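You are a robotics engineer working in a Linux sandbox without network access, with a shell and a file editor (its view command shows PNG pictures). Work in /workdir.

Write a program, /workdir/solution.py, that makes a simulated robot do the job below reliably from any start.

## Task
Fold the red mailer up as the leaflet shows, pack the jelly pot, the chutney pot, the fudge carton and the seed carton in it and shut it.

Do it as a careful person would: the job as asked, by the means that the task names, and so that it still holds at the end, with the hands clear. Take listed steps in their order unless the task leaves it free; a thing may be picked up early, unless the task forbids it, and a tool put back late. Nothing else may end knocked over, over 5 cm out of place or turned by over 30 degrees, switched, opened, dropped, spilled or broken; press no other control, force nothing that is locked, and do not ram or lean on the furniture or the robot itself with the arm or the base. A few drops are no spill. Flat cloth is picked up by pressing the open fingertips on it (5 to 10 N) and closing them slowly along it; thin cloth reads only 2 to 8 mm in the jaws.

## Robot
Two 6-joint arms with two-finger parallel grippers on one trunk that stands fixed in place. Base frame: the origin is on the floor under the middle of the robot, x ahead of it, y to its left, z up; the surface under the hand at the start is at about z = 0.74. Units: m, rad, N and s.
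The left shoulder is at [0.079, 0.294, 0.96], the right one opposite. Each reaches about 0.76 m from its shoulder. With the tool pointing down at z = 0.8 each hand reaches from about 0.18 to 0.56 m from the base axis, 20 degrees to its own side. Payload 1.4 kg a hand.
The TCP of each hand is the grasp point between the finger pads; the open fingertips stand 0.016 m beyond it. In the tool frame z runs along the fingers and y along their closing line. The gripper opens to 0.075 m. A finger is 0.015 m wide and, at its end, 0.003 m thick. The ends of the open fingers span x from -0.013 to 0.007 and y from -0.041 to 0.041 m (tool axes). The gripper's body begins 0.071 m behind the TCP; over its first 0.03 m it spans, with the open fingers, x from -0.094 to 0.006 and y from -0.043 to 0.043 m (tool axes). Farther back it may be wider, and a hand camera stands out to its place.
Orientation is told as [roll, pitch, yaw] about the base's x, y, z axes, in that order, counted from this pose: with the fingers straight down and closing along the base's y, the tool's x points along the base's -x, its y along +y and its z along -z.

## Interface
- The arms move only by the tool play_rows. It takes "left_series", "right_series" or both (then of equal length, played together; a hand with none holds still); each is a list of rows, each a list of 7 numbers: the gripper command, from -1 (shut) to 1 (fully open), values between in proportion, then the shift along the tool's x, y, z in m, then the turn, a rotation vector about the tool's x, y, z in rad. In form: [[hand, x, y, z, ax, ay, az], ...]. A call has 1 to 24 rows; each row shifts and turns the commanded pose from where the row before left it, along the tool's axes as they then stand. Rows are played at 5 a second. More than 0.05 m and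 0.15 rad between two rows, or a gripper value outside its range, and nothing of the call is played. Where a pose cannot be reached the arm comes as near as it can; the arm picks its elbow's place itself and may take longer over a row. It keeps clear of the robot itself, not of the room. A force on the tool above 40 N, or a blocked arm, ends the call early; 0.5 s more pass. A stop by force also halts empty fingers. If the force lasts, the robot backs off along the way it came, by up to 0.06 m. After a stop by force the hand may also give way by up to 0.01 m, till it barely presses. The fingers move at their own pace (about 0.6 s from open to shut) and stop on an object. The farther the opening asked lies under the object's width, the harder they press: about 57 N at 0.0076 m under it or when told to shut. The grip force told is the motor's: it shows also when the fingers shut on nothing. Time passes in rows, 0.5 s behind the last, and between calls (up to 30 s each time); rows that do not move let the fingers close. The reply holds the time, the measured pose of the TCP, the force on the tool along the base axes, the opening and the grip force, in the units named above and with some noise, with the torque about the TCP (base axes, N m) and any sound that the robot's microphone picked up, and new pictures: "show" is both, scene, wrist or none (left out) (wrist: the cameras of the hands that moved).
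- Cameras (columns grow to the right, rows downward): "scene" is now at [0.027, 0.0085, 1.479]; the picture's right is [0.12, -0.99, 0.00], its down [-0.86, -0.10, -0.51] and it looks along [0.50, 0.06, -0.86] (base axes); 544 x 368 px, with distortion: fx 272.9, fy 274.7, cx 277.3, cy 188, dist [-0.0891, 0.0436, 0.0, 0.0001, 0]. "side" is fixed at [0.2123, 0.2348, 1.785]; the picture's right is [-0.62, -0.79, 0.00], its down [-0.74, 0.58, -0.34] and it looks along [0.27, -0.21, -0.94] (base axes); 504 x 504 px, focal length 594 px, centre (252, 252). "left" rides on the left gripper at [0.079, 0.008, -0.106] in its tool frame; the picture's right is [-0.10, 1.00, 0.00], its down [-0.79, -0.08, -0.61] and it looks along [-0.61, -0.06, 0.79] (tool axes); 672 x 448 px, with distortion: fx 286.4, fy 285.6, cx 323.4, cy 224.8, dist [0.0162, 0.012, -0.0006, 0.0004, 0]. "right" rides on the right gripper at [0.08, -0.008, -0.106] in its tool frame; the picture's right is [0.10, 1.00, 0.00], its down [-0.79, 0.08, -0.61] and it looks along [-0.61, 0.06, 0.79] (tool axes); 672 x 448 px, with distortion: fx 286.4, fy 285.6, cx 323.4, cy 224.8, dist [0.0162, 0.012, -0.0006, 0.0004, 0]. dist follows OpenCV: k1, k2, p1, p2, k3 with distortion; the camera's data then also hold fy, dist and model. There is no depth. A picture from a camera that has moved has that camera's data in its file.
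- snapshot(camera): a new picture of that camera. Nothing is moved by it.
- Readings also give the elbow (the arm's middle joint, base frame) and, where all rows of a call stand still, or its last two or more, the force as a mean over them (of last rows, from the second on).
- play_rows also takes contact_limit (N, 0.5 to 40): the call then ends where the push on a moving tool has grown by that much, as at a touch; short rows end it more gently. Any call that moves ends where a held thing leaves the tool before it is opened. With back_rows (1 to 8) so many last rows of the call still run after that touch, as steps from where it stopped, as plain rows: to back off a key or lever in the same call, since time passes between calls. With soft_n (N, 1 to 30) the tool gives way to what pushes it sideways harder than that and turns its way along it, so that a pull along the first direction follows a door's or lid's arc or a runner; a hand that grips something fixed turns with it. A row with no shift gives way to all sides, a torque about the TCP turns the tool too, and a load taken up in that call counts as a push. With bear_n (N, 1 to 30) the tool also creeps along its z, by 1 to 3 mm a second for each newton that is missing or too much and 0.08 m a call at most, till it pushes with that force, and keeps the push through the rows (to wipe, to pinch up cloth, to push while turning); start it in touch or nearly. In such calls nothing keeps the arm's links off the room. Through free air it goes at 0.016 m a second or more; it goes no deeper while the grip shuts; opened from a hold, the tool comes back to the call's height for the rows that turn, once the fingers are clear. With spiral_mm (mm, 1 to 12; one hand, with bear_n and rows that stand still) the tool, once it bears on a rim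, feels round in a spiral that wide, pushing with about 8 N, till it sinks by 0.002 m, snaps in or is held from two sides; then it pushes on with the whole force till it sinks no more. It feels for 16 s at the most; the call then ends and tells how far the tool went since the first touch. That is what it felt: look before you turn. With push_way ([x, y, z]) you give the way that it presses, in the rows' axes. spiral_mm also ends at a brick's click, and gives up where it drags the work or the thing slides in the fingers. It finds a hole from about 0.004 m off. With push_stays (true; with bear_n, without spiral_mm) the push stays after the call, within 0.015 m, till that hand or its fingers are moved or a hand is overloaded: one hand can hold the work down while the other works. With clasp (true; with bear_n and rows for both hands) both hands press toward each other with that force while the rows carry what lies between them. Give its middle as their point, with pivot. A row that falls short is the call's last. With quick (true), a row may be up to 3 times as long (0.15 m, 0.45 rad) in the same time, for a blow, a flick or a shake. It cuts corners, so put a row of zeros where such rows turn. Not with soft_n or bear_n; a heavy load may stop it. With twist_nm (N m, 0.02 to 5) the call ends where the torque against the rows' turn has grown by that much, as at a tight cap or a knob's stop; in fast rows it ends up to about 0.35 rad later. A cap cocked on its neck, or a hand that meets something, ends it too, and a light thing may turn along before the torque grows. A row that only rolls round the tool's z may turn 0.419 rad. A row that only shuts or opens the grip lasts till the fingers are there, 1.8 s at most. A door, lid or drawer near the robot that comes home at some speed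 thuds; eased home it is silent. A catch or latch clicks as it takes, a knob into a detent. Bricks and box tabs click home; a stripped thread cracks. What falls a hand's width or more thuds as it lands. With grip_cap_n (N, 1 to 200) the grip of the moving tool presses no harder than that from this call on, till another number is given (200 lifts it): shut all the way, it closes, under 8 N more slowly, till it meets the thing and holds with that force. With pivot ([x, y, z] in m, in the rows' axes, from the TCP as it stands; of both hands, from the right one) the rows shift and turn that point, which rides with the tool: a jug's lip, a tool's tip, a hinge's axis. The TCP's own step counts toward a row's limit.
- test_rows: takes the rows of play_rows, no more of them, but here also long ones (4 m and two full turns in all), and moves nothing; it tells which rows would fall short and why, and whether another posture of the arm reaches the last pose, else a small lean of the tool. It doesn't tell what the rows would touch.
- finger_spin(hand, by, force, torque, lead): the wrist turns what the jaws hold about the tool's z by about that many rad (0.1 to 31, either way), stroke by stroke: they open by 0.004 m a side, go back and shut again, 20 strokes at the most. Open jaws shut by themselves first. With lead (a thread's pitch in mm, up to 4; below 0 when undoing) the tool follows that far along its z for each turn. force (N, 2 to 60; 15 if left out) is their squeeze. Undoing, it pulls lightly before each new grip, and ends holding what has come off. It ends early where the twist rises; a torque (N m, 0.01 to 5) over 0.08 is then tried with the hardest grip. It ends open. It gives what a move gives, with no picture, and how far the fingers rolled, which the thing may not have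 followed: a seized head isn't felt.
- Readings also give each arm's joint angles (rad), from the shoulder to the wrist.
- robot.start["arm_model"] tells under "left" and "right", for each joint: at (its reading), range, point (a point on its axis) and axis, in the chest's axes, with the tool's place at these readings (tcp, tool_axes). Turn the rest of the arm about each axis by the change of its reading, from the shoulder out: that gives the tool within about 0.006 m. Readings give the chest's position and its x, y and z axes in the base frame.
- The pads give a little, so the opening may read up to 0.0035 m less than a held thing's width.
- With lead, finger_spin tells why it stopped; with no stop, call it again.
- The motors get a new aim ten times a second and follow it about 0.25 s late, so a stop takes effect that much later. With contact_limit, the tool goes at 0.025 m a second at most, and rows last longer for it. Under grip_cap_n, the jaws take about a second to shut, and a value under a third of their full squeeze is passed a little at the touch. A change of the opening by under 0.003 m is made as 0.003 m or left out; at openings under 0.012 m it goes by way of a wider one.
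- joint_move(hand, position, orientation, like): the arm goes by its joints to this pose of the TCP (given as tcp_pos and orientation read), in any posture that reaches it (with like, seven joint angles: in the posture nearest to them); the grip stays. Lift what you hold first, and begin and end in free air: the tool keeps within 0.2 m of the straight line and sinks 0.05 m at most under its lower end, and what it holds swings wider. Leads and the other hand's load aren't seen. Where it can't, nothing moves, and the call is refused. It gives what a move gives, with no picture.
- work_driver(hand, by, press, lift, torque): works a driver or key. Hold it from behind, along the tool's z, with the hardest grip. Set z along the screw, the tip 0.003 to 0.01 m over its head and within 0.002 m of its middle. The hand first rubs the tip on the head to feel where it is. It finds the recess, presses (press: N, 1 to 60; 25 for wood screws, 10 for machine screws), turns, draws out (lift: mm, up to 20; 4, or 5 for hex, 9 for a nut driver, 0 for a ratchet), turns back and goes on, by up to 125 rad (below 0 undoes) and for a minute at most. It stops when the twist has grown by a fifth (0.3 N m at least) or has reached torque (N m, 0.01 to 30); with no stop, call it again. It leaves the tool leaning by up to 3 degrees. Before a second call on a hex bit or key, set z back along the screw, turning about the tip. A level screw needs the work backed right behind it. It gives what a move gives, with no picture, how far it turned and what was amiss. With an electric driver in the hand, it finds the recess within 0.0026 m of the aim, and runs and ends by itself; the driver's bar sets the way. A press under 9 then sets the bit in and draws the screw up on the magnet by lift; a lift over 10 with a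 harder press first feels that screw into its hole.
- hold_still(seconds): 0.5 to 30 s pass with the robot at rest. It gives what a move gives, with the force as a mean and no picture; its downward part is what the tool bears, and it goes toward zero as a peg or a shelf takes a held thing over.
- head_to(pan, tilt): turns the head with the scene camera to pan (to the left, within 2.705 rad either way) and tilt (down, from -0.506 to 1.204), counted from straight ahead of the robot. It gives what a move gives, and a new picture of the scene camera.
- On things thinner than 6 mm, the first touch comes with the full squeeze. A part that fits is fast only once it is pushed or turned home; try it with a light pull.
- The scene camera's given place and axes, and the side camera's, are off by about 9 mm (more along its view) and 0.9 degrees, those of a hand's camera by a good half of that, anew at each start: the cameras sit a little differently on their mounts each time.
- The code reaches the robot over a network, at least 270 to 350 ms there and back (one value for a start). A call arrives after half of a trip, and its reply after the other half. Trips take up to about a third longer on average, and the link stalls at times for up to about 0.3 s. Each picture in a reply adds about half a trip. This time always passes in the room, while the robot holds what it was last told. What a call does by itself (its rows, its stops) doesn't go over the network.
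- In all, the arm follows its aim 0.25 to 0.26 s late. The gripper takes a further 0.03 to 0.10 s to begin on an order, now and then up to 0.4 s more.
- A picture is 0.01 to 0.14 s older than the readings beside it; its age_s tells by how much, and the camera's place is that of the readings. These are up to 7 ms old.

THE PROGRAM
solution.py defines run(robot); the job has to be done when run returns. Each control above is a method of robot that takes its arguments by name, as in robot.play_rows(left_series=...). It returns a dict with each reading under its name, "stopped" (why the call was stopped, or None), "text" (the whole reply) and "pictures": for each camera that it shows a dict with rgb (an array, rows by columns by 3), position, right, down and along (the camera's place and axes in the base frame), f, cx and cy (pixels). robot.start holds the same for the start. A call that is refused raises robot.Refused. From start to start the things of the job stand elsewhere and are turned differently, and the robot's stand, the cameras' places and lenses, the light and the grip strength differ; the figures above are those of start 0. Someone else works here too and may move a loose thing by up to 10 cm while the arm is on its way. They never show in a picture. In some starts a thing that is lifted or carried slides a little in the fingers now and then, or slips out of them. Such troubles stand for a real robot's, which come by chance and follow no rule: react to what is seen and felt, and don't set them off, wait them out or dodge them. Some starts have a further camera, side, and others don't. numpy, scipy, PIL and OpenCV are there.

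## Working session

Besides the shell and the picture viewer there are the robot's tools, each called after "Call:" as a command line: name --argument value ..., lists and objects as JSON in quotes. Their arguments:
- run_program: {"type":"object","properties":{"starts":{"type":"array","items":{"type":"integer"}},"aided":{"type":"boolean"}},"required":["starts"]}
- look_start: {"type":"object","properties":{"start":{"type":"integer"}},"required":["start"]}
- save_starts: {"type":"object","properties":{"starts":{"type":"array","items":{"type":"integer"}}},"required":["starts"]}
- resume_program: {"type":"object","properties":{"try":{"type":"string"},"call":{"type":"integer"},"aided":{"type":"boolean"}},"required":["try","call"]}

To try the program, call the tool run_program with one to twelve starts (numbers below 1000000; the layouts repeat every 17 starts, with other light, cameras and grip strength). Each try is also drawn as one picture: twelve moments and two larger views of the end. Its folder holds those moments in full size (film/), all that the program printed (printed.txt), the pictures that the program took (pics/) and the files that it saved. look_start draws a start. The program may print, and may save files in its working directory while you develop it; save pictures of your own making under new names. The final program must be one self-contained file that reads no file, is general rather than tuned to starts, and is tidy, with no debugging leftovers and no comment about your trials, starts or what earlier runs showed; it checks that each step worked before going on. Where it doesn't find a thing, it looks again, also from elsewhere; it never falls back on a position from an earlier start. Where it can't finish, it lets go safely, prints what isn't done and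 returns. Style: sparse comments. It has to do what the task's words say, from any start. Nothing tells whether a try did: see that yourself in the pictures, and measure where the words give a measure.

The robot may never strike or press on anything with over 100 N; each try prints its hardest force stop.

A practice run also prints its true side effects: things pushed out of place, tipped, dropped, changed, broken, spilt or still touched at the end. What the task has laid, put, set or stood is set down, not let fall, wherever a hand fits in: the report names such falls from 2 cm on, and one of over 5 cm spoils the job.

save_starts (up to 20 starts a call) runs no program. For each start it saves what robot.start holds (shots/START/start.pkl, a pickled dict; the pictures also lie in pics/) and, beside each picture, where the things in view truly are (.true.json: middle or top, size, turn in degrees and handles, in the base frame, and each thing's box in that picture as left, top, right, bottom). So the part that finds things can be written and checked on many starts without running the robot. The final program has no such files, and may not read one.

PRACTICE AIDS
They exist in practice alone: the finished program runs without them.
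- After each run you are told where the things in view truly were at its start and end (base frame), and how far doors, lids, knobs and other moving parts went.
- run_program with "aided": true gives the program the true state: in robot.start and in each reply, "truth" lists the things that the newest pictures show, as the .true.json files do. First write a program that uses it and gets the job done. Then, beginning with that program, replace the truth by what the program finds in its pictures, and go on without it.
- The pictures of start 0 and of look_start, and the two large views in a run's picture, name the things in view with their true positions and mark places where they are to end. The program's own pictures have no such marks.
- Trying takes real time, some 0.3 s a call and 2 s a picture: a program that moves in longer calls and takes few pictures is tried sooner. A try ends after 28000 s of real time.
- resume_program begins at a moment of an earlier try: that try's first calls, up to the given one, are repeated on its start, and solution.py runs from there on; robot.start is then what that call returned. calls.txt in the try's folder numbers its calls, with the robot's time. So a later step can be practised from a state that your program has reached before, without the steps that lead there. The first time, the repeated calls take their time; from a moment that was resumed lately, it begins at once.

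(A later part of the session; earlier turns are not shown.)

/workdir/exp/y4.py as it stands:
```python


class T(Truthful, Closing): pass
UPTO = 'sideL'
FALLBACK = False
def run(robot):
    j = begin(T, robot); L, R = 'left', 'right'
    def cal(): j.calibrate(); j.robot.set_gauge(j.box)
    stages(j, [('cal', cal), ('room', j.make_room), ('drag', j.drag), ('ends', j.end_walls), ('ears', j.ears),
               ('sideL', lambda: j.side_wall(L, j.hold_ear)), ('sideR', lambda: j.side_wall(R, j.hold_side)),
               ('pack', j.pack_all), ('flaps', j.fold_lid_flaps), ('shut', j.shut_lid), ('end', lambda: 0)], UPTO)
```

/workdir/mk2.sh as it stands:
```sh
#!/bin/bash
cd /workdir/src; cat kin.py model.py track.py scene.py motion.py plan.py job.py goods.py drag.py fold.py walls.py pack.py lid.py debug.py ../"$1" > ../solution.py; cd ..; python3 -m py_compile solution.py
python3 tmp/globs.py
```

View /workdir/tmp/a.png

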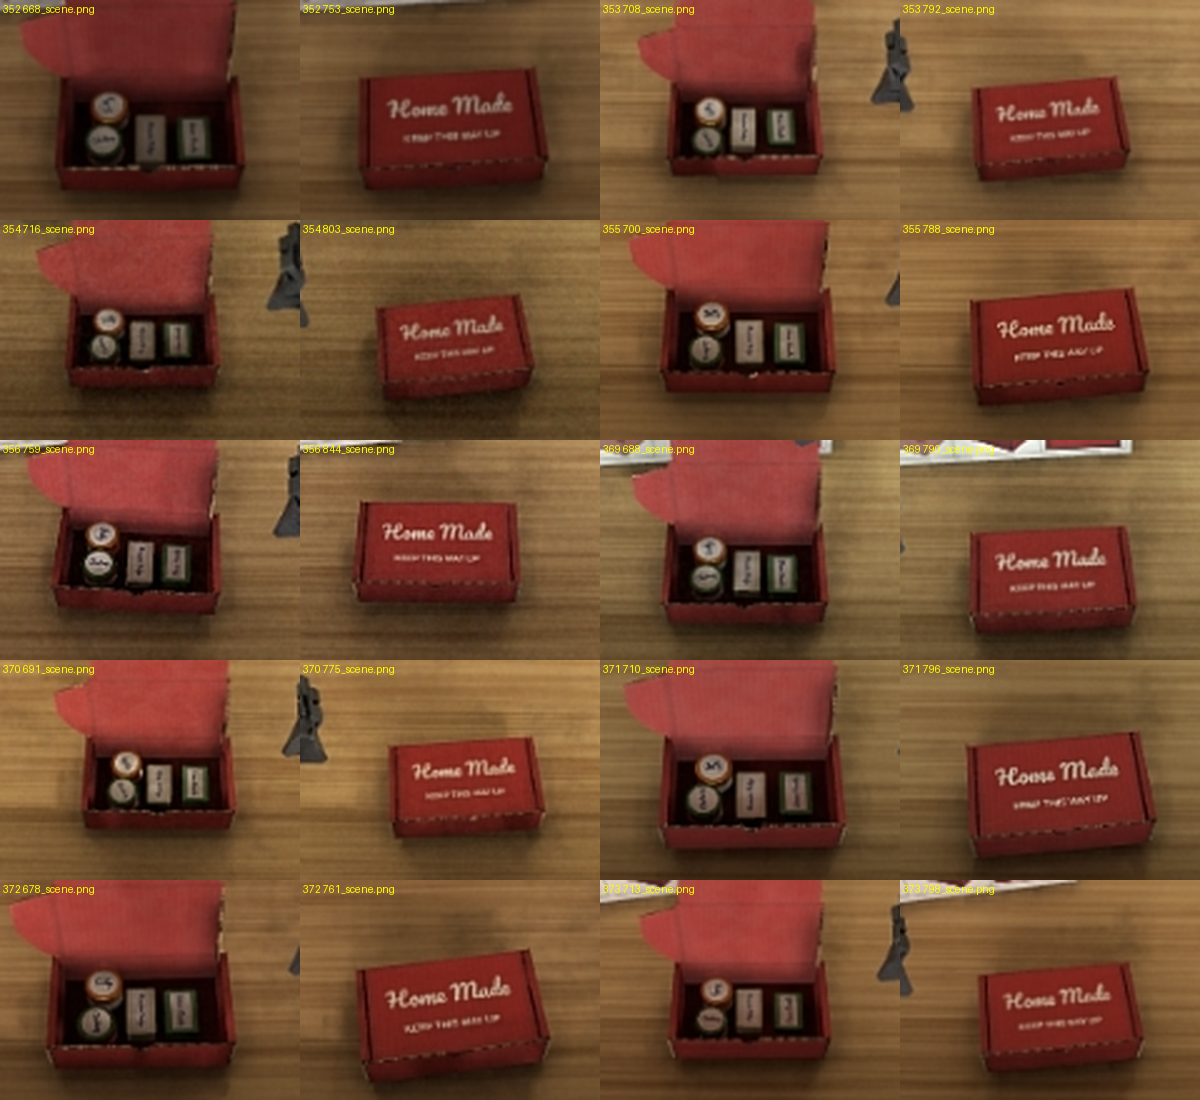

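```bash
cd /workdir && sed -i "s/^UPTO = .*/UPTO = None/" exp/y4.py && ./mk2.sh exp/y4.py; cat src/drag.py
```

```text
undefined globals []


def _blank_depth(cell=.002):
    mask = np.zeros((260, 260), np.uint8)
    for *_, poly in PANELS.values():
        cv2.fillPoly(mask, [np.round((poly + (.26, .16)) / cell).astype(np.int32)], 1)
    return cv2.distanceTransform(mask, cv2.DIST_L2, 5) * cell


DEPTH = _blank_depth()


def depth_on_blank(uv):
    i = np.clip(np.round((uv[..., :2] + (.26, .16)) / .002).astype(int), 0, 259)
    return DEPTH[i[..., 1], i[..., 0]]


def pressing(hand, tip):
    out = vec(tip[0] - .06, tip[1] - .3 * SIDE[hand], 0)
    far = np.clip((np.linalg.norm(out) - .4) / .15, 0, 1)
    return tool(tip, vec(0, -.25 * SIDE[hand], -1) + .5 * far * unit(out), -U)


class Dragging(Handling):
    def overlap(self, m):
        """How far a flat blank would reach into the leaflet."""
        rim = m.world(EDGE_AT)
        return (rim[:, 0] - self.table.far(rim[:, 1])).max()

    def strokes(self, shift, turn):
        """Two fingertip paths that drag the blank by shift and turn; the tips slip, so they go twice as far."""
        m, n = self.box, 6
        grid = np.array([(u, v, 0) for u in np.arange(-.21, .22, .02) for v in np.arange(-.1, .28, .02)])
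        path = [m.world(grid[depth_on_blank(grid) > .012])]
        ok = np.ones(len(path[0]), bool)
        for i in range(n):
            o = m.o + shift * i / n
            path.append((path[-1] - o) @ rz(2 * turn / n).T + o + 2 * shift / n)
            after = Mailer(m.o + shift * (i + 1) / n, m.yaw + turn * (i + 1) / n)
            ok &= depth_on_blank(after.local(path[-1])) > .015
        path = np.array(path)
        ok &= self.table.holds(path, .02).all(0) & (np.linalg.norm(path[-1] - path[0], axis=1) < .2)
        can = {}
        for hand in SIDE:
            space = self.space(hand, 0, without=(*NAMES, OTHER[hand]))
            can[hand] = path[:, [k for k in np.flatnonzero(ok) if (path[:, k, 1] * SIDE[hand]).min() > -.15 and
                                 space.room(*[pressing(hand, p + UP * .03) for p in path[::3, k]]) > .012]]
            if not can[hand].size:
                return None
        d = can['left'][:, :, None] - can['right'][:, None]
        apart = np.linalg.norm(d, axis=3).min(0)
        centre = np.linalg.norm((can['left'][0, :, None] + can['right'][0, None]) / 2 - m.world((0, .05, 0)), axis=2)
        score = np.where((d[..., 1].min(0) > .12) & (apart > .17), np.minimum(apart, .26) - .5 * centre, -1)
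        i, j = np.unravel_index(score.argmax(), score.shape)
        return None if score[i, j] < 0 else {'left': can['left'][:, i], 'right': can['right'][:, j]}

    def drag_toward(self, goal):
        a, m = self.arms, self.box
        shift, turn = goal.o - m.o, wrap(goal.yaw - m.yaw, 180)
        say(self, f'drag {shift} {turn:.0f}', [])  #D
        for part in (1, .75, .55, .4, .3, .2, .12):
            over = max(self.overlap(m.moved(*shift[:2] * part * f, turn * part * f)) + .008 for f in (.5, .75, 1))
            step = shift * part - U * max(0, 1.5 * over)
            paths = self.strokes(step, turn * part)
            if paths:
                break
        else:
            raise Trouble('no way to drag the blank')
        a.play({h: a.swing(h, ik(h, *pressing(h, p[0] + UP * .05))[0]) + [(*pressing(h, p[0] + UP * .03), 0)] * 2
                for h, p in paths.items()})
        ways = {h: [pressing(h, q - UP * .009) for q in (*p[:-1], p[-1] + .012 * unit(p[-1] - p[-2]))] + [pressing(h, p[-1] + UP * .07)]
                for h, p in paths.items()}
        try:
            a.play(ways, step=.015)
            self.box = m.moved(*step[:2], turn * part)
        except Mishap:
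            a.play({h: [a.raised(h, .07)] for h in SIDE}, step=.015)

    def drag(self):
        """Drags the flat blank to the middle, with its lid toward the left or the right."""
        yaw = 0 if abs(wrap(self.box.yaw, 180)) < 90 else 180
        goal = Mailer((.395, -.02 * cd(yaw), TABLE), yaw)
        goal = goal.moved(x=min(0, -self.overlap(goal) - .01))

        def there():
            self.look_at_blank()
            return np.linalg.norm(goal.o - self.box.o) < .012 and abs(wrap(yaw - self.box.yaw, 180)) < 4

        self.until(there, lambda: self.drag_toward(goal), 'the blank does not come into place', tries=16)
```

Call:
run_program --starts '[356,373,355]' --aided true

```text
start 356: the program ran to its end; ended at 1400 s after 773 calls; force stops 0; side effects: none; picture: runs/100_start356/film.png
truly, at the start (base frame, m): red mailer middle [0.3, -0.002, 0.741], turned -103.0 degrees; jelly pot middle [0.243, 0.371, 0.756], turned -172.0 degrees; red mailer inside top [0.304, -0.003, 0.743], turned -103.0 degrees; chutney pot middle [0.375, 0.451, 0.756], turned -66.0 degrees; fudge carton middle [0.273, -0.36, 0.75], turned 88.0 degrees; seed carton middle [0.381, -0.274, 0.749], turned 69.0 degrees; red mailer left inner wall middle [0.343, 0.19, 0.741], turned to 0.0 degrees (shut 90.0, open 0.0); red mailer right outer wall middle [0.271, -0.131, 0.741], turned to -0.0 degrees (shut 90.0, open 0.0); red mailer left wall top middle [0.336, 0.159, 0.741], turned to 0.0 degrees (shut 90.0, open 0.0); red mailer right wall top middle [0.263, -0.163, 0.741], turned to 0.0 degrees (shut 90.0, open 0.0); red mailer right back ear middle [0.357, -0.144, 0.741], turned to 0.0 degrees (shut 90.0, open 0.0); red mailer right inner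 wall middle [0.256, -0.194, 0.741], turned to 0.0 degrees (shut 90.0, open 0.0); red mailer left outer wall middle [0.329, 0.127, 0.741], turned to -0.0 degrees (shut 90.0, open 0.0); red mailer left front ear middle [0.243, 0.14, 0.741], turned to -0.0 degrees (shut 90.0, open 0.0); red mailer right front ear middle [0.187, -0.106, 0.741], turned to -0.0 degrees (shut 90.0, open 0.0); red mailer left back ear middle [0.412, 0.102, 0.741], turned to 0.0 degrees (shut 90.0, open 0.0)
truly, at the end (base frame, m): red mailer middle [0.418, 0.003, 0.741], turned -88.0 degrees; jelly pot middle [0.449, 0.053, 0.759], turned -168.0 degrees; red mailer inside top [0.422, 0.004, 0.743], turned -88.0 degrees; chutney pot middle [0.401, 0.058, 0.759], turned -91.0 degrees; fudge carton middle [0.421, 0.005, 0.753], turned -178.0 degrees; seed carton middle [0.427, -0.049, 0.752], turned 1.0 degrees; dolly peg middle [0.281, -0.916, 0.748], turned -92.0 degrees
truly, parts that move: red mailer left inner wall turns from 90 (shut) to 0 (open) degrees: 0 at the start, 0 to 109.4 on the way, 87.2 at the end; red mailer right outer wall turns from 90 (shut) to 0 (open) degrees: -0 at the start, -0 to 90.2 on the way, 89.5 at the end; red mailer left wall top turns from 90 (shut) to 0 (open) degrees: 0 at the start, 0 to 98.5 on the way, 92.1 at the end; red mailer right wall top turns from 90 (shut) to 0 (open) degrees: 0 at the start, 0 to 98.8 on the way, 93.2 at the end; red mailer right back ear turns from 90 (shut) to 0 (open) degrees: 0 at the start, -5.8 to 150.6 on the way, 89.5 at the end; red mailer right inner wall turns from 90 (shut) to 0 (open) degrees: 0 at the start, 0 to 109.2 on the way, 86.1 at the end; red mailer left outer wall turns from 90 (shut) to 0 (open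) degrees: -0 at the start, -0 to 90.4 on the way, 89.5 at the end; red mailer left front ear turns from 90 (shut) to 0 (open) degrees: -0 at the start, -27.9 to 167.9 on the way, 89.5 at the end
cal@1 room@58 drag@117 ends@142 ears@261 sideL@405 sideR@469 pack@526 flaps@648 shut@736 end@773 | again [551] wrong [368] t 1400 real 1847 front=89 back=91 lid=91 tuck=88 fearR=90 bearR=90 outerR=90 topR=93 innerR=86 wingR=98 fearL=90 bearL=90 outerL=90 topL=92 innerL=87 wingL=99

start 373: the program ran to its end; ended at 1521 s after 806 calls; force stops 0; side effects: none; picture: runs/100_start373/film.png
truly, at the start (base frame, m): red mailer middle [0.3, -0.002, 0.741], turned -103.0 degrees; jelly pot middle [0.243, 0.371, 0.756], turned -172.0 degrees; red mailer inside top [0.304, -0.003, 0.743], turned -103.0 degrees; chutney pot middle [0.375, 0.451, 0.756], turned -66.0 degrees; fudge carton middle [0.273, -0.36, 0.75], turned 88.0 degrees; seed carton middle [0.381, -0.274, 0.749], turned 69.0 degrees; red mailer right back ear middle [0.357, -0.144, 0.741], turned to 0.0 degrees (shut 90.0, open 0.0); red mailer right outer wall middle [0.271, -0.131, 0.741], turned to -0.0 degrees (shut 90.0, open 0.0); red mailer back wall middle [0.386, -0.021, 0.741], turned to -0.0 degrees (shut 90.0, open 0.0); red mailer right wall top middle [0.263, -0.163, 0.741], turned to 0.0 degrees (shut 90.0, open 0.0); red mailer right inner wall middle [0.256, -0.194, 0.741], turned to 0.0 degrees (shut 90.0, open 0.0); red mailer right lid wing middle [0.446, -0.151, 0.741], turned to 0.0 degrees (shut 90.0, open 0.0); red mailer right front ear middle [0.187, -0.106, 0.741], turned to -0.0 degrees (shut 90.0, open 0.0); red mailer front wall middle [0.214, 0.017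, 0.741], turned to 0.0 degrees (shut 90.0, open 0.0); red mailer lid middle [0.47, -0.04, 0.741], turned to -0.0 degrees (shut 90.0, open 0.0); red mailer left outer wall middle [0.329, 0.127, 0.741], turned to -0.0 degrees (shut 90.0, open 0.0)
truly, at the end (base frame, m): red mailer middle [0.415, 0.0, 0.741], turned -86.0 degrees; jelly pot middle [0.439, 0.046, 0.759], turned 176.0 degrees; chutney pot middle [0.392, 0.048, 0.759], turned -89.0 degrees; fudge carton middle [0.418, -0.001, 0.753], turned -176.0 degrees; seed carton middle [0.422, -0.053, 0.752], turned 1.0 degrees; dolly peg middle [0.281, -0.916, 0.748], turned -92.0 degrees
truly, parts that move: red mailer right back ear turns from 90 (shut) to 0 (open) degrees: 0 at the start, -6.3 to 151.1 on the way, 89.5 at the end; red mailer right outer wall turns from 90 (shut) to 0 (open) degrees: -0 at the start, -0 to 90.4 on the way, 89.5 at the end; red mailer back wall turns from 90 (shut) to 0 (open) degrees: -0 at the start, -0 to 138.7 on the way, 91 at the end; red mailer right wall top turns from 90 (shut) to 0 (open) degrees: 0 at the start, 0 to 99.1 on the way, 93 at the end; red mailer right inner wall turns from 90 (shut) to 0 (open) degrees: 0 at the start, 0 to 109.1 on the way, 86.3 at the end; red mailer right lid wing turns from 90 (shut) to 0 (open) degrees: 0 at the start, 0 to 166.8 on the way, 98.4 at the end; red mailer right front ear turns from 90 (shut) to 0 (open) degrees: -0 at the start, -22.7 to 168.6 on the way, 89.5 at the end; red mailer front wall turns from 90 (shut) to 0 (open) degrees: 0 at the start, 0 to 144.5 on the way, 89.4 at the end
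cal@1 room@58 drag@110 ends@140 ears@261 sideL@400 sideR@465 pack@550 flaps@684 shut@770 end@806 | again [517, 622, 639] wrong [] t 1521 real 1954 front=89 back=91 lid=91 tuck=88 fearR=90 bearR=90 outerR=90 topR=93 innerR=86 wingR=98 fearL=90 bearL=90 outerL=90 topL=91 innerL=88 wingL=96

start 355: the program ran to its end; ended at 1426 s after 785 calls; force stops 0; side effects: none; picture: runs/100_start355/film.png
truly, at the start (base frame, m): red mailer middle [0.394, -0.038, 0.741], turned -124.0 degrees; jelly pot middle [0.569, 0.276, 0.756], turned -89.0 degrees; red mailer inside top [0.398, -0.041, 0.743], turned -124.0 degrees; chutney pot middle [0.314, 0.293, 0.756], turned -172.0 degrees; fudge carton middle [0.368, -0.449, 0.75], turned 143.0 degrees; seed carton middle [0.373, -0.29, 0.749], turned -180.0 degrees; red mailer right inner wall middle [0.284, -0.201, 0.741], turned to 0.0 degrees (shut 90.0, open 0.0); red mailer right wall top middle [0.302, -0.175, 0.741], turned to 0.0 degrees (shut 90.0, open 0.0); red mailer right back ear middle [0.395, -0.191, 0.741], turned to 0.0 degrees (shut 90.0, open 0.0); red mailer right outer wall middle [0.32, -0.148, 0.741], turned to -0.0 degrees (shut 90.0, open 0.0); red mailer front wall middle [0.322, 0.011, 0.741], turned to 0.0 degrees (shut 90.0, open 0.0); red mailer left front ear middle [0.393, 0.115, 0.741], turned to -0.0 degrees (shut 90.0, open 0.0); red mailer right lid wing middle [0.476, -0.231, 0.741], turned to 0.0 degrees (shut 90.0, open 0.0); red mailer right front ear middle [0.252, -0.094, 0.741], turned to -0.0 degrees (shut 90.0, open 0.0); red mailer left outer wall middle [0.469, 0.071, 0.741], turned to -0.0 degrees (shut 90.0, open 0.0); red mailer left wall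 top middle [0.487, 0.098, 0.741], turned to 0.0 degrees (shut 90.0, open 0.0)
truly, at the end (base frame, m): red mailer middle [0.414, 0.014, 0.741], turned -87.0 degrees; jelly pot middle [0.44, 0.059, 0.759], turned -82.0 degrees; red mailer inside top [0.418, 0.014, 0.743], turned -87.0 degrees; chutney pot middle [0.395, 0.063, 0.759], turned -166.0 degrees; fudge carton middle [0.411, 0.013, 0.753], turned -178.0 degrees; seed carton middle [0.418, -0.038, 0.752], turned -178.0 degrees
truly, parts that move: red mailer right inner wall turns from 90 (shut) to 0 (open) degrees: 0 at the start, 0 to 109.1 on the way, 90.2 at the end; red mailer right wall top turns from 90 (shut) to 0 (open) degrees: 0 at the start, -0.1 to 99 on the way, 89.1 at the end; red mailer right back ear turns from 90 (shut) to 0 (open) degrees: 0 at the start, -5.5 to 148.7 on the way, 89.5 at the end; red mailer right outer wall turns from 90 (shut) to 0 (open) degrees: -0 at the start, -0 to 90.4 on the way, 89.5 at the end; red mailer front wall turns from 90 (shut) to 0 (open) degrees: 0 at the start, 0 to 141.3 on the way, 89.4 at the end; red mailer left front ear turns from 90 (shut) to 0 (open) degrees: -0 at the start, -13.7 to 167 on the way, 89.5 at the end; red mailer right lid wing turns from 90 (shut) to 0 (open) degrees: 0 at the start, 0 to 169.3 on the way, 96.5 at the end; red mailer right front ear turns from 90 (shut) to 0 (open) degrees: -0 at the start, -13.7 to 169.5 on the way, 89.5 at the end
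cal@1 room@58 drag@147 ends@161 ears@286 sideL@427 sideR@492 pack@546 flaps@660 shut@748 end@785 | again [76] wrong [] t 1426 real 1840 front=89 back=91 lid=92 tuck=88 fearR=90 bearR=90 outerR=90 topR=89 innerR=90 wingR=96 fearL=90 bearL=90 outerL=90 topL=91 innerL=88 wingL=98
```

```bash
cd /workdir && cp final_098.py solution.py; for s in 356 373 355; do echo == $s; grep -n -B6 -A3 -E 'Trying|WRONG' runs/100_start$s/log.txt | cut -c1-260; grep -E '>>' runs/100_start$s/log.txt | grep -v -E 'click|held thing' | cut -c1-260; done
```

```text
== 356
123-#358 bearL 30 [-133.   55.   29.] l[-134   57   32] F[ 2.2 -0.9 -0.5] g0 | M[-1  0  4] y0 t2 | front=92 bearL=22
124-#359 bearL 60 [-122.   41.   34.] l[-121   41   35] F[ 2.1 -0.5 -0.3] g0 | M[-1  0  3] y0 t2 | bearL=57
125-#360 bearL 80 [-111.   35.   36.] l[-111   34   36] F[ 2.8  0.5 -0.9] g0 | M[-1  0  2] y0 t0 | front=90 bearL=80
126-#361 bearL 95 [-102.   34.   37.] l[-101   33   38] F[ 2.4  0.8 -0.7] g0 | M[-1  0  1] y0 t0 | bearL=96
127-#362 bearL 95 [-102.   34.   37.] l[-101   33   38] F[ 2.4  0.9 -0.9] g0 | M[-1  0  1] y0 t0 | 
128-#363 held l[-101   33   38] F[ 2.3  0.8 -0.8] g0 | M[-1  0  1] y0 t0 | 
129:  look#368 d[1 0] y-0.2 sh0.59 0s bearL=54-17 WRONG
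130-#373 bearL 45 [-128.   44.   31.] l[-129   41   29] F[ 1.2  1.3 -2.6] g0 | M[-1  0  1] y0 t0 | bearL=67
131-#374 bearL 70 [-117.   34.   33.] l[-110   33   35] F[ 0.8  0.5 -1. ] g0 | M[-1  0  1] y0 t0 | bearL=89
132-#375 bearL 90 [-105.   31.   34.] l[-103   33   36] F[ 0.2 -0.6  0.4] g0 | M[-1  0  1] y0 t0 | bearL=101
--
209-  look#532 d[0 2] y-0.5 sh0.82 0s  
210-  look#538 d[1 2] y0.1 sh0.74 0s innerR=86+8 topR=94-8 innerL=87+7 topL=93-7 
211-#541 pinch r[  1 -62  25] F[-0.2  0.2 -0.5] g2 | M[-3 -5  2] y1 t0 | front=90 topL=92
212-#542 turned r[  0 -61  25] F[-0.5  0.2 -2.1] g2 | M[-3 -3  1] y0 t0 | 
213-  look#548 d[-0 2] y-0.1 sh0.75 0s  
214-jelly pot miss 1.0158546 [0.    0.005 0.   ] 0 42.709389957361594 35
215:Trying again: the jelly pot is no longer where it was
216-   at <lambda>:1951 pack:1940 carry:1262 take:1212
217-  look#558 d[0 2] y-0.2 sh0.76 0s  
218-jelly pot miss 0.09586269 [-0.001 -0.001  0.   ] 0 39.31034065021096 35
== 373
204-  >>#505 ['heard: click, click']
205-#506 dragged r[102  -1   8] F[  1.    3.8 -14.2] g9 | M[1 3 2] y1 t0 | topR=81 innerR=99
206-  look#511 d[0 2] y-0.1 sh0.57 1s fearR=90+9 innerL=86+8 topL=94-8 
207-#511 let go r[103 -43  74] F[ 0.5 -1.5  3.3] g32 | M[ 0 -2  2] y0 t0 | 
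208-  look#515 d[1 2] y-0.5 sh0.71 0s fearR=90+7 innerL=86+8 topL=94-8 
209-  >>#517 ['right hand out of reach, approached as far as the arm can: row 4 (row 4: the arm would meet the other arm; short by 0.009 m and 0.035 rad)']
210:Trying again: out of reach
211-   at roll:1901 seat:1865 press:1447 move:808 play:790
212-  >>#518 ['left hand out of reach, approached as far as the arm can: row 1 (row 1: the arm would meet the other arm; short by 0.028 m and 0.087 rad)']
213-no way aside left
--
240-  look#605 d[1 2] y-0.3 sh0.77 0s innerL=88+6 
241-#609 down 1 l[ -3 -18  15] F[-0.1 -0.1  0.6] g43 | M[-1 -2  1] y0 t0 | 
242-#610 slid l[-46 -17  19] F[-0.2 -0.   0.5] g43 | M[-1 -2  1] y0 t0 | 
243-chutney pot packed 134 [-0.044 -0.018] [-0.046 -0.019  0.019]
244-fudge carton miss 0.08743715 [0.    0.001 0.   ] 0 338 28
245-fudge carton miss 0.96927726 [0.02  0.008 0.   ] 16 338 28
246:Trying again: the fudge carton is no longer where it was
247-   at <lambda>:1951 pack:1940 carry:1262 take:1212
248-  look#629 d[1 2] y-0.3 sh0.79 0s  
249-fudge carton miss 0.091079116 [0.001 0.    0.   ] 2 336 28
250-fudge carton miss 0.10880926 [0.    0.001 0.   ] 0 338 28
251-#637 at good [-0.982 -1.188  0.179] r[501 -23   5] F[-0.1 -0.3  0.4] g62 | M[-1 -2  1] y0 t0 | 
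252-#638 gripped r[500 -24   4] F[-0.6 -1.3  3. ] g34 | M[-1 -2  1] y0 t0 | 
253-  >>#639 ['stopped in row 3 (right hand): the held thing left the tool; the commanded pose is now the measured one']
254:Trying again: stopped in row 3 (right hand): the held thing left the tool
255-   at <lambda>:1951 pack:1940 carry:1262 take:1227 move:808 play:790
256-  look#646 d[1 2] y-0.3 sh0.79 0s  
257-fudge carton miss 0.08781266 [0.003 0.    0.   ] 3 336 28
  >>#517 ['right hand out of reach, approached as far as the arm can: row 4 (row 4: the arm would meet the other arm; short by 0.009 m and 0.035 rad)']
  >>#518 ['left hand out of reach, approached as far as the arm can: row 1 (row 1: the arm would meet the other arm; short by 0.028 m and 0.087 rad)']
== 355
4-seed carton miss 0.17624739 [0.003 0.001 0.   ] 0 0 20
5-seed carton miss 0.21559906 [0. 0. 0.] 2 0 20
6-#70 at good [-1.547 -1.559 -0.48 ] r[220 125   3] F[-1.   1.1 -4.3] g66 | M[0 0 1] y-0 t0 | 
7-#71 gripped r[219 126   3] F[-0.7  0.7 -3.1] g38 | M[0 0 1] y-0 t0 | 
8-  >>#73 ['stopped in row 9 (right hand): the held thing left the tool; the commanded pose is now the measured one']
9-#76 down -1 r[218 125   3] F[-0.3  0.5 -1.8] g0 | M[0 0 1] y-0 t0 | 
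10:Trying again: the seed carton has slipped out
11-   at <lambda>:1319 park:1304 carry:1268 set_down:1253
12-  look#83 d[0 -0] y0.1 sh0.77 0s  
13-blank 0.7660377358490567
```

```bash
cd /workdir && cat src/goods.py src/pack.py
```

```text
GRASP = vec(-.002, 0, .008)
LOOKOUTS = ((.36, .42, .18, 90, 5, 90), (.5, .25, .18, 90, 15, 90), (.3, .2, .18, 90, 0, 90))
# The free spot of the tray where each good is let down, the place to which it is slid, and the fingers' tilts that allow it.
SLOTS_IN_TRAY = {'jelly pot': ([(-.03, .02), (-.046, .029)], (35, 38)), 'chutney pot': ([(-.003, -.018), (-.046, -.017)], (22, 27)),
                 'fudge carton': ([(.028, .002), (0, .002)], (28, 33, 38)), 'seed carton': ([(.053, .002)], (28, 33, 38))}


def gripping(name, at, heading, tilt, up=0.):
    """The hand at a good that stands on `at`, its fingers pointing toward heading and its camera back."""
    ahead = vec(cd(heading), sd(heading), 0)
    return tool(at + UP * (.004 + .45 * GOODS[name][0][2] + up), leaning(-ahead, tilt), -ahead, GRASP)


def bearing(hand, at):
    return np.degrees(np.arctan2(at[1] - .3 * SIDE[hand], at[0] - .06))


class Handling(Job):
    def find_goods(self, *wanted):
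        """Looks for the goods that are not packed yet, from further places while a wanted one is missing. True if none is."""
        names, self.goods = [name for name in GOODS if name not in self.packed], {}
        for camera, place in [('scene', None)] + [(hand, place) for place in LOOKOUTS for hand in SIDE]:
            if place:
                self.travel(camera, (*stance(camera, *place), OPEN))
            find_goods(self.view(camera), self.table, names, self.goods)
            if place:
                self.aside(camera)
            if all(name in self.goods for name in wanted or names):
                return True
        return False

    def grips(self, name, tilts, crosswise=False):
        """The ways to grip a good, best first: hand, heading, tilt and the width between the jaws."""
        (at, yaw), (length, width, _), out = self.goods[name], GOODS[name][0], []
        hand = 'left' if at[1] > 0 else 'right'
        radial = bearing(hand, at)
        if 'pot' in name:
            ways = [(radial + turn, width) for turn in range(-105, 106, 15)]
        else:
            ways = [(yaw + turn, length if turn % 180 else width) for turn in range(0, 360, 90 if crosswise else 180)]
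        for heading, size in ways:
            space = self.space(hand, min(OPEN, size + .028), without=(name,))
            for tilt in tilts:
                room = space.room(*[gripping(name, at, heading, tilt, up) for up in (.012, .04, .07)])
                if room > .003:
                    awkward = abs(wrap(heading - radial, 180)) + abs(tilt - 20)
                    out.append((min(room, .012) - 4e-5 * awkward - .3 * (size - width), hand, heading, tilt, size))
        return [way[1:] for way in sorted(out, reverse=True)]

    def take(self, name, hand, heading, tilt, size):
        """Grips a good and lifts it. Returns its width in the jaws, where it stood and the hand's heading there."""
        a, (at, yaw), gap = self.arms, self.goods[name], min(OPEN, size + .028)

        def over(up, gap=gap):
            return (*gripping(name, at, heading, tilt, up), gap)

        self.travel(hand, over(.06))
        for within in (.017, .008):
            miss, now, turned = match_good(self.view(hand), name, at, self.goods)
            turn = wrap(turned - yaw, 90)
            print(name, 'miss', miss, now - at, turn, heading, tilt)  #D
            if miss > .5 or abs(turn) > 12 or np.abs(now - at).max() > within:
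                raise Mishap(f'the {name} is no longer where it was')
            at, yaw, heading = now, turned, heading + turn
            a.move(hand, over(.036))
            a.settle(hand)
        a.move(hand, *map(over, (.02, .011, .005, .001, 0)))
        a.trail[hand] = [over(.06)]
        say(self, f'at good {(a.pose(hand)[0] - over(0)[0]) * 1e3}', [hand])  #D
        if a.pose(hand)[0][2] > over(.008)[0][2]:
            raise Mishap(f'a finger stands on the {name}')
        a.move(hand, *[over(0, 0)] * 3, grip_cap_n=14)
        a.trail[hand] = [over(.06)]
        say(self, 'gripped', [hand])  #D
        size = min(GOODS[name][0], key=lambda side: abs(side - a.opening(hand)) - .004 * (side == size))
        if abs(a.opening(hand) - size) > .006:
            raise Mishap(f'the {name} is not in the fingers')
        a.move(hand, *[over(.03, 0)] * 2, step=.015, carrying=True)
        del self.goods[name]
        return size, at, heading

    def set_down(self, name, hand, tilt, size, spots, heading, high):
        """Carries the held good to that high over the first spot, lowers it, slides it to the next spot, if any, and lets go."""
        a, (length, width, height) = self.arms, GOODS[name][0]
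        p, R = gripping(name, np.zeros(3), 0, tilt)
        half = vec(length + width - size, size, height) / 2
        load = [(half * (x, y, z) - p) @ R for x in (-1, 0, 1) for y in (-1, 0, 1) for z in (0, 2)]

        def over(at, *ups):
            return [gripping(name, at, heading, tilt, up) for up in ups]

        self.travel(hand, *over(spots[0], high), load=load)
        a.settle(hand, carrying=True)
        a.move(hand, *over(spots[0], high, .022, .013, .007, .002, -.002, -.002), step=.015, carrying=True)
        early = a.pose(hand)[0][2] - over(spots[0], 0)[0][0][2]
        say(self, f'down {early * 1e3:.0f}', [hand])  #D
        if early > .022:
            raise Mishap(f'the {name} does not go down')
        for at in spots[1:]:
            up, down = early + .005, early - .002
            a.move(hand, *over(spots[0], up), *over(at, up, up, down, down), step=.008, carrying=True)
            say(self, 'slid', [hand])  #D
        if a.opening(hand) < size - .012:
            raise Mishap(f'the {name} has slipped out')
        above = (*a.raised(hand, max(high + .005, .05)), size + .009)
        a.trail[hand] = [above]
        a.move(hand, a.pose(hand), *[(*a.pose(hand), size + .009)] * 3)
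        a.move(hand, above, step=.025, grip_cap_n=200)

    def carry(self, name, way, place, high):
        """Takes a good to place(), some spots and a heading. If that fails, it is put back."""
        a, (hand, _, tilt, _) = self.arms, way
        size, at, heading = self.take(name, *way)
        try:
            self.set_down(name, hand, tilt, size, *place(), high)
        except Mishap:
            if a.gap[hand] == 0 and a.opening(hand) > size - .012:
                a.move(hand, a.raised(hand, .004), *a.trail[hand][:1], step=.02)
                self.set_down(name, hand, tilt, size, [at], heading, .03)
            raise

    def in_the_way(self, at, margin=0.):
        return (at[0] < .66 and abs(at[1]) < .42 + margin) or np.linalg.norm(at - self.box.o) < .33 + margin

    def parking(self, name, hand, tilt, size):
        """A free place at the side, and the hand's heading there."""
        start, width, out = self.goods[name][0], GOODS[name][0][1], []
        space, others = self.space(hand, size + .009, without=(name,)), [at for n, (at, _) in self.goods.items() if n != name]
        for x in np.arange(.3, .56, .025):
            for y in np.arange(.45, .58, .025):
                at = vec(x, y * SIDE[hand], TABLE)
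                free, passing = [min([.11] + [np.linalg.norm(way - other, axis=1).min() for other in others])
                                 for way in (at[None], np.linspace(at, start, 9)[:-2])]
                if self.table.holds(at, .055) and not self.in_the_way(at, .025) and free > .085:
                    cost = np.linalg.norm(at - (.4, .46 * SIDE[hand], TABLE)) + .2 * np.linalg.norm(at - start) - 2 * free - passing
                    out += [(cost + 1e-3 * abs(turn), at, bearing(hand, at) + turn) for turn in (0, -25, 25)]

        def fits(at, heading, tilt):
            return space.room(*[gripping(name, at, heading, tilt, up) for up in (.012, .05)]) > .006

        for handy in (True, False):
            for _, at, heading in sorted(out, key=lambda o: o[0]):
                for turn in (0,) if size == width else (-90, 90):
                    if fits(at, heading + turn, tilt) and (not handy or fits(at, heading, SLOTS_IN_TRAY[name][1][0])):
                        return [at], heading + turn
        return None

    def park(self, *names):
        """Moves one of these goods to the side, where it is easy to take again."""
        for name in names:
            for tilts in ((10, 20, 30, 40, 0, -30), (44, -40), (48, -50)):
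                for way in self.grips(name, tilts, crosswise=True):
                    place = self.parking(name, way[0], *way[2:])
                    if place:
                        self.carry(name, way, lambda: place, .03)
                        self.aside(way[0])
                        return
        raise Trouble(f'the {names[0]} cannot be gripped where it is')

    def make_room(self):
        def crowding():
            return sorted((name for name, (at, _) in self.goods.items() if self.in_the_way(at)), key=lambda n: -abs(self.goods[n][0][1]))

        def clear():
            self.look_at_blank()
            if not self.find_goods():
                raise Mishap('not to be seen: ' + ', '.join(name for name in GOODS if name not in self.goods))
            return not crowding()

        self.until(clear, lambda: self.park(*crowding()), 'the goods cannot be moved out of the way', tries=10)


class Packing(Walls):
    def check_tray(self, hand, name):
        """Counts a good as packed if the hand's camera shows one more label in the tray."""
        slot, view, cell = SLOTS_IN_TRAY[name][0][-1], self.view(hand), .002
        us, vs = np.arange(-.09, .09, cell), np.arange(-.056, .056, cell)
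        grid = np.stack(np.broadcast_arrays(us[:, None], vs, CARD + GOODS[name][0][2]), -1)
        px = view.project(self.box.world(grid))
        pale = (redness(view.sample(px)) < RED) & view.sees(px)
        spots = grid[cv2.erode(pale.astype(np.uint8), np.ones((8, 8)), borderValue=0) > 0][:, :2]
        for other in self.packed.values():
            spots = spots[(np.linalg.norm(spots - other, axis=1) > .036) | (np.linalg.norm(spots - slot, axis=1) < .01)]
        if len(spots) > 8:
            nearest = spots[np.linalg.norm(spots - slot, axis=1).argmin()]
            self.packed[name] = spots[np.linalg.norm(spots - nearest, axis=1) < .025].mean(0)
        print(name, 'packed', len(spots), self.packed.get(name), self.box.local(self.robot.true(self.robot.T[name]['centre'])) if name in self.robot.T else '')  #D

    def pack(self, name):
        spots, tilts = SLOTS_IN_TRAY[name]
        slot = spots[-1]
        hand = 'left' if slot[0] < 0 else 'right'

        def place():
            self.look()
            return [self.box.world((*spot, CARD)) for spot in spots], self.box.yaw + 90

        if not self.find_goods(name) or (np.abs(self.box.local(self.goods[name][0])[:2]) < (.1, .056)).all():
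            self.travel(hand, (*gripping(name, self.box.world((slot[0], -.01, CARD)), self.box.yaw + 90, 28, .11), .05))
        elif ways := self.grips(name, tilts):
            hand = ways[0][0]
            self.carry(name, ways[0], place, .085)
        else:
            return self.park(name)
        self.check_tray(hand, name)
        self.aside(hand)

    def pack_all(self):
        self.aside()
        self.look()
        self.face_robot(.011)
        for name in SLOTS_IN_TRAY:
            self.until(lambda: name in self.packed, lambda: self.pack(name), f'the {name} is not packed', tries=6)
```

```bash
cd /workdir && sed -n 186,232p runs/100_start373/log.txt | cut -c1-240; cat src/plan.py
```

```text
  look#476 d[0 1] y-0.8 sh0.68 0s innerL=86+8 topL=93-7 
#479 pinch l[-101  -13   29] F[-0.5 -1.3 -4.3] g9 | M[-1 -1  1] y-0 t0 | lid=-13 bearR=89
  look#481 d[1 -0] y-0.1 sh0.73 0s innerL=87+7 topL=94-8 
#485 tipped l[-105  -15   35] F[-0.4 -0.8  2.5] g9 r[245   0  12] F[-0.7  0.7 -0.7] g0 | M[-3 -6 12] y0 t5 | front=88
#487 down l[-104  -14   34] F[ 0.4  0.8 -8.4] g9 r[206  -2   9] F[-0.8  0.7 -0.2] g0 | M[-5 -4  1] y0 t0 | outerR=8 topR=4 innerR=4 outerL=90
  look#490 d[0 0] y-0.1 sh0.60 0s innerL=86+8 topL=94-8 
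  look#494 d[1 -0] y0.1 sh0.56 0s innerL=86+8 topL=94-8 
#494 upright r[122   0  90] F[-2.7  1.3 -2.5] g40 | M[-1  0  1] y-0 t0 | outerR=85 topR=7 innerR=6
#495 rolled r[86 -3 35] F[ 1.1 -0.6 -2.7] g40 | M[-1  0  1] y-0 t0 | fearR=95 outerR=90 topR=99 innerR=31
#496 deep r[90 -1 18] F[-0.2  0.4 -3.9] g28 | M[-1  0  1] y-0 t0 | fearR=93 innerR=58
#497 deep r[90 -7 13] F[ 0.2  0.8 -5.6] g28 | M[-1  0  1] y-0 t0 | innerR=61
#498 squeeze 0.028 r[91 -6 15] F[ 0.1  1.5 -0.9] g28 | M[-1  0  2] y-0 t0 | 
#499 squeeze 0.022 r[93 -4 16] F[-0.4  1.4 -2.2] g23 | M[-1  1  1] y1 t0 | fearR=89 outerR=89 topR=89 innerR=76
  >>#500 ['stopped in row 2 (right hand): the held thing left the tool; the commanded pose is now the measured one']
#501 squeeze 0.016 r[98 -3 16] F[-0.8  1.5 -2.6] g15 | M[-1  1  2] y1 t0 | topR=71 innerR=102
#502 squeeze 0.011 r[97 -4 16] F[-0.9  1.7 -3. ] g14 | M[-1  1  2] y1 t0 | 
#503 squeeze 0 r[103  -2  17] F[-0.8  1.  -2.7] g9 | M[2 3 2] y-0 t0 | innerR=109
#504 squeeze 0 r[103  -1  16] F[ 0.3  0.2 -0.1] g8 | M[1 3 2] y1 t0 | topR=74 innerR=107
  >>#505 ['heard: click, click']
#506 dragged r[102  -1   8] F[  1.    3.8 -14.2] g9 | M[1 3 2] y1 t0 | topR=81 innerR=99
  look#511 d[0 2] y-0.1 sh0.57 1s fearR=90+9 innerL=86+8 topL=94-8 
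#511 let go r[103 -43  74] F[ 0.5 -1.5  3.3] g32 | M[ 0 -2  2] y0 t0 | 
  look#515 d[1 2] y-0.5 sh0.71 0s fearR=90+7 innerL=86+8 topL=94-8 
  >>#517 ['right hand out of reach, approached as far as the arm can: row 4 (row 4: the arm would meet the other arm; short by 0.009 m and 0.035 rad)']
Trying again: out of reach
   at roll:1901 seat:1865 press:1447 move:808 play:790
  >>#518 ['left hand out of reach, approached as far as the arm can: row 1 (row 1: the arm would meet the other arm; short by 0.028 m and 0.087 rad)']
no way aside left
  look#525 d[1 3] y-0.1 sh0.81 0s  
  look#528 d[1 2] y-0.2 sh0.70 0s innerL=86+8 topL=93-7 
#533 pinch l[-99 -10  33] F[-0.3 -0.2 -7.2] g9 | M[ 2 -1  2] y0 t0 | front=89 topL=93 innerL=87
  look#535 d[0 1] y-0.0 sh0.72 0s innerL=87+7 topL=93-7 
  look#540 d[0 1] y-0.2 sh0.68 0s innerL=87+7 topL=93-7 
#544 press r[ 91 -14  58] F[  0.3  -0.3 -18.4] g0 | M[ 0 -2  1] y0 t0 | topR=95 innerR=86
#545 seated r[ 91 -14  58] F[  0.3  -0.3 -18.6] g0 | M[ 0 -2  1] y0 t0 | 
  look#549 d[1 1] y-0.3 sh0.68 1s topR=94-8 innerL=88+6 innerR=86+8 topL=93-7 
== pack@550
  look#556 d[1 4] y-0.4 sh0.81 0s  
  look#562 d[0 1] y0.1 sh0.81 0s topR=94-8 innerL=88+6 innerR=86+8 
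#566 pinch l[ -2 -61  24] F[-0.  -0.5  1.9] g2 | M[ 0 -3  2] y1 t0 | topL=92
#567 turned l[  0 -61  25] F[ 0.  -0.2  1.5] g2 | M[ 3 -3  2] y0 t0 | 
  look#573 d[1 2] y-0.3 sh0.78 0s  
jelly pot miss 0.13242522 [-0.004 -0.001  0.   ] 0 58.041932570766086 35
jelly pot miss 0.1328421 [0.001 0.001 0.   ] 0 58.041932570766086 35
#581 at good [-0.239  1.144  0.932] l[-531  -96   12] F[-0.5  0.6 -1.3] g72 | M[-1 -2  1] y0 t0 | 
#582 gripped l[-530  -97   10] F[ 0.6 -0.4  1.2] g43 | M[-1 -2  1] y0 t0 | 
  look#584 d[1 2] y-0.3 sh0.77 0s innerL=88+6 


# Solids are boxes with rounded edges: middle, axes, half sizes, rounding.
TOP = (vec(.6, 0, TABLE - .1), np.eye(3), vec(.45, .9, .1), 0)
TRUNK = (vec(.03, 0, .885), np.eye(3), vec(.13, .4, .045), .012)
NEIGHBOURS = [(vec(.5, s * .95, TABLE), np.eye(3), vec(.5, .28, .15), 0) for s in (1, -1)]
LINKS = ((2, 3, .045), (3, 4, .04), (4, 6, .036))
LEVER = vec(.42, .42, .36, .25, .2, .12)
MARGIN = .02


def bounds(points, R, rounding=0.):
    low, high = (points @ R).min(0), (points @ R).max(0)
    return R @ (low + high) / 2, R, (high - low) / 2, rounding


def panel_solids(m):
    out = {}
    for name, (R, t) in frames(m.ang).items():
        flat = np.array([(u, v, w) for u, v in PANELS[name][3] for w in (0, CARD)])
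        out[name] = bounds(m.world(flat @ R.T + t), m.R @ R)
    return out


def good_solid(name, at, yaw):
    size = vec(*GOODS[name][0])
    return at + UP * size[2] / 2, rz(yaw), size / 2, 0


def leaflet_solid(foot):
    across = unit(np.r_[foot[1] - foot[0], 0])
    slope = unit(np.cross(across, UP) + UP)
    ends = np.c_[foot, [TABLE, TABLE]] + np.outer((-.02, .02), across)
    return bounds(np.r_[ends, ends + .35 * slope], np.c_[slope, across, np.cross(slope, across)], .004)


def arm_solids(hand, q, gap):
    """An arm as the other one must avoid it; the robot itself keeps the two further apart than they could be."""
    p, R, links = fk(hand, q, True)
    out = [bounds(hull, R, .004 if k < 4 else .018) for k, hull in enumerate(hand_hulls(p, R, gap))]
    for i, j, radius in ((1, 2, .05), *LINKS):
        along = unit(links[j][0] - links[i][0])
        axes = np.c_[along, links[1][1], np.cross(along, links[1][1])]
        out.append(bounds(np.array([links[i][0], links[j][0]]), axes, radius + .018))
    return out


def hand_points(gap):
    out = []
    for hull in hand_hulls(np.zeros(3), np.eye(3), gap):
        grid = hull.reshape(2, 2, 2, 3)
        for axis in range(3):
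            ends = np.moveaxis(grid, axis, 0)
            n = int(np.linalg.norm(ends[1] - ends[0], axis=-1).max() / .027) + 2
            grid = np.moveaxis(np.linspace(ends[0], ends[1], n), 0, axis)
        out.append(grid.reshape(-1, 3))
    return np.vstack(out)


class Space:
    """The room that a hand has among solids; load: points of what it holds, in the tool's frame."""

    def __init__(self, hand, gap, solids, load=()):
        self.hand, self.points = hand, np.vstack([hand_points(gap), *load])
        self.radii = np.r_[np.full(len(self.points), .002), np.repeat([r for *_, r in LINKS], 6)]
        self.middle, self.axes, self.half, self.rounding = map(np.array, zip(*solids))

    def gaps(self, Q):
        """The distance from each solid, for each set of joint angles."""
        p, R, links = fk(self.hand, Q, True)
        arm = [np.linspace(links[i][0], links[j][0], 6, axis=1) for i, j, _ in LINKS]
        pts = np.concatenate([p[:, None] + self.points @ R.transpose(0, 2, 1), *arm], 1).astype(np.float32)
        out = []
        for middle, axes, half in zip(self.middle, self.axes, self.half):
            beyond = np.maximum(np.abs((pts - middle) @ axes) - half, 0)
            out.append((np.sqrt(np.einsum('...i,...i', beyond, beyond)) - self.radii).min(1))
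        return np.array(out).T - self.rounding

    def room(self, *poses):
        """The least room, in m, that the hand has at these poses; a joint's end counts too."""
        Q, free = zip(*[ik(self.hand, *pose[:2]) for pose in poses])
        return min(self.gaps(np.array(Q)).min(), .2 * (min(free) - .02))

    def route(self, q0, q1):
        """The corners of a short free way in joint space, or None. Near its ends it may pass closer."""
        hand, ends, rng = self.hand, np.array([q0, q1]), np.random.default_rng(0)
        tight, tips = self.gaps(ends), fk(hand, ends)[0]
        tight = np.minimum(.7 * tight, tight - .001)

        def between(a, b, step):
            return np.linspace(a, b, int(np.linalg.norm((b - a) * LEVER) / step) + 2)[1:]

        def toward(a, b):
            """The free part of the straight way from a to b, and whether that is all of it."""
            Q = between(a, b, .012)
            gone = np.linalg.norm(fk(hand, Q)[0][:, None] - tips, axis=2)
            free = (self.gaps(Q) > np.minimum((tight + .25 * gone[..., None]).min(1), MARGIN)).all(1)
            return (Q, True) if free.all() else (Q[:max(0, free.argmin() - 1)], False)

        def grow(tree, target):
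            way = min(tree, key=lambda way: np.linalg.norm((way[-1] - target) * LEVER))
            Q, there = toward(way[-1], target)
            tree += [way + [q] for q in Q[::-1][::5][::-1]]
            return there

        def shortened(way):
            out, left = way[:1], [q for a, b in zip(way, way[1:]) for q in between(a, b, .04)]
            while left:
                k = next((k for k in range(len(left) - 1, 0, -1) if toward(out[-1], left[k])[1]), 0)
                out, left = out + [left[k]], left[k + 1:]
            return out

        if toward(q0, q1)[1]:
            return [q1]
        trees = [[q0]], [[q1]]
        backs = [(k, *ik(hand, p + way * d, R)) for d in (.05, .11, .18) for k, (p, R) in enumerate(zip(*fk(hand, ends)))
                 for way in (UP, -R[:, 2], vec(0, SIDE[hand], .3))]
        spread = np.linspace(.05, .2, 300)[:, None] * (1, .7, .7, .7, .7, .4) / LEVER
        Q = q0 + (q1 - q0) * rng.uniform(0, 1, (300, 1)) + rng.normal(0, spread)
        Q = np.clip(Q, np.maximum(Q_LO + .06, (-9, -9, .55, -9, -9, -9)), Q_HI - .06)
        for k, target in [(k, q) for k, q, room in backs if room > .03] + [(i % 2, q) for i, q in enumerate(Q)]:
            grow(trees[k], target)
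            if grow(trees[1 - k], trees[k][-1][-1]):
                return shortened(shortened(trees[0][-1] + trees[1][-1][-2::-1])[::-1])[-2::-1]
        return None
```

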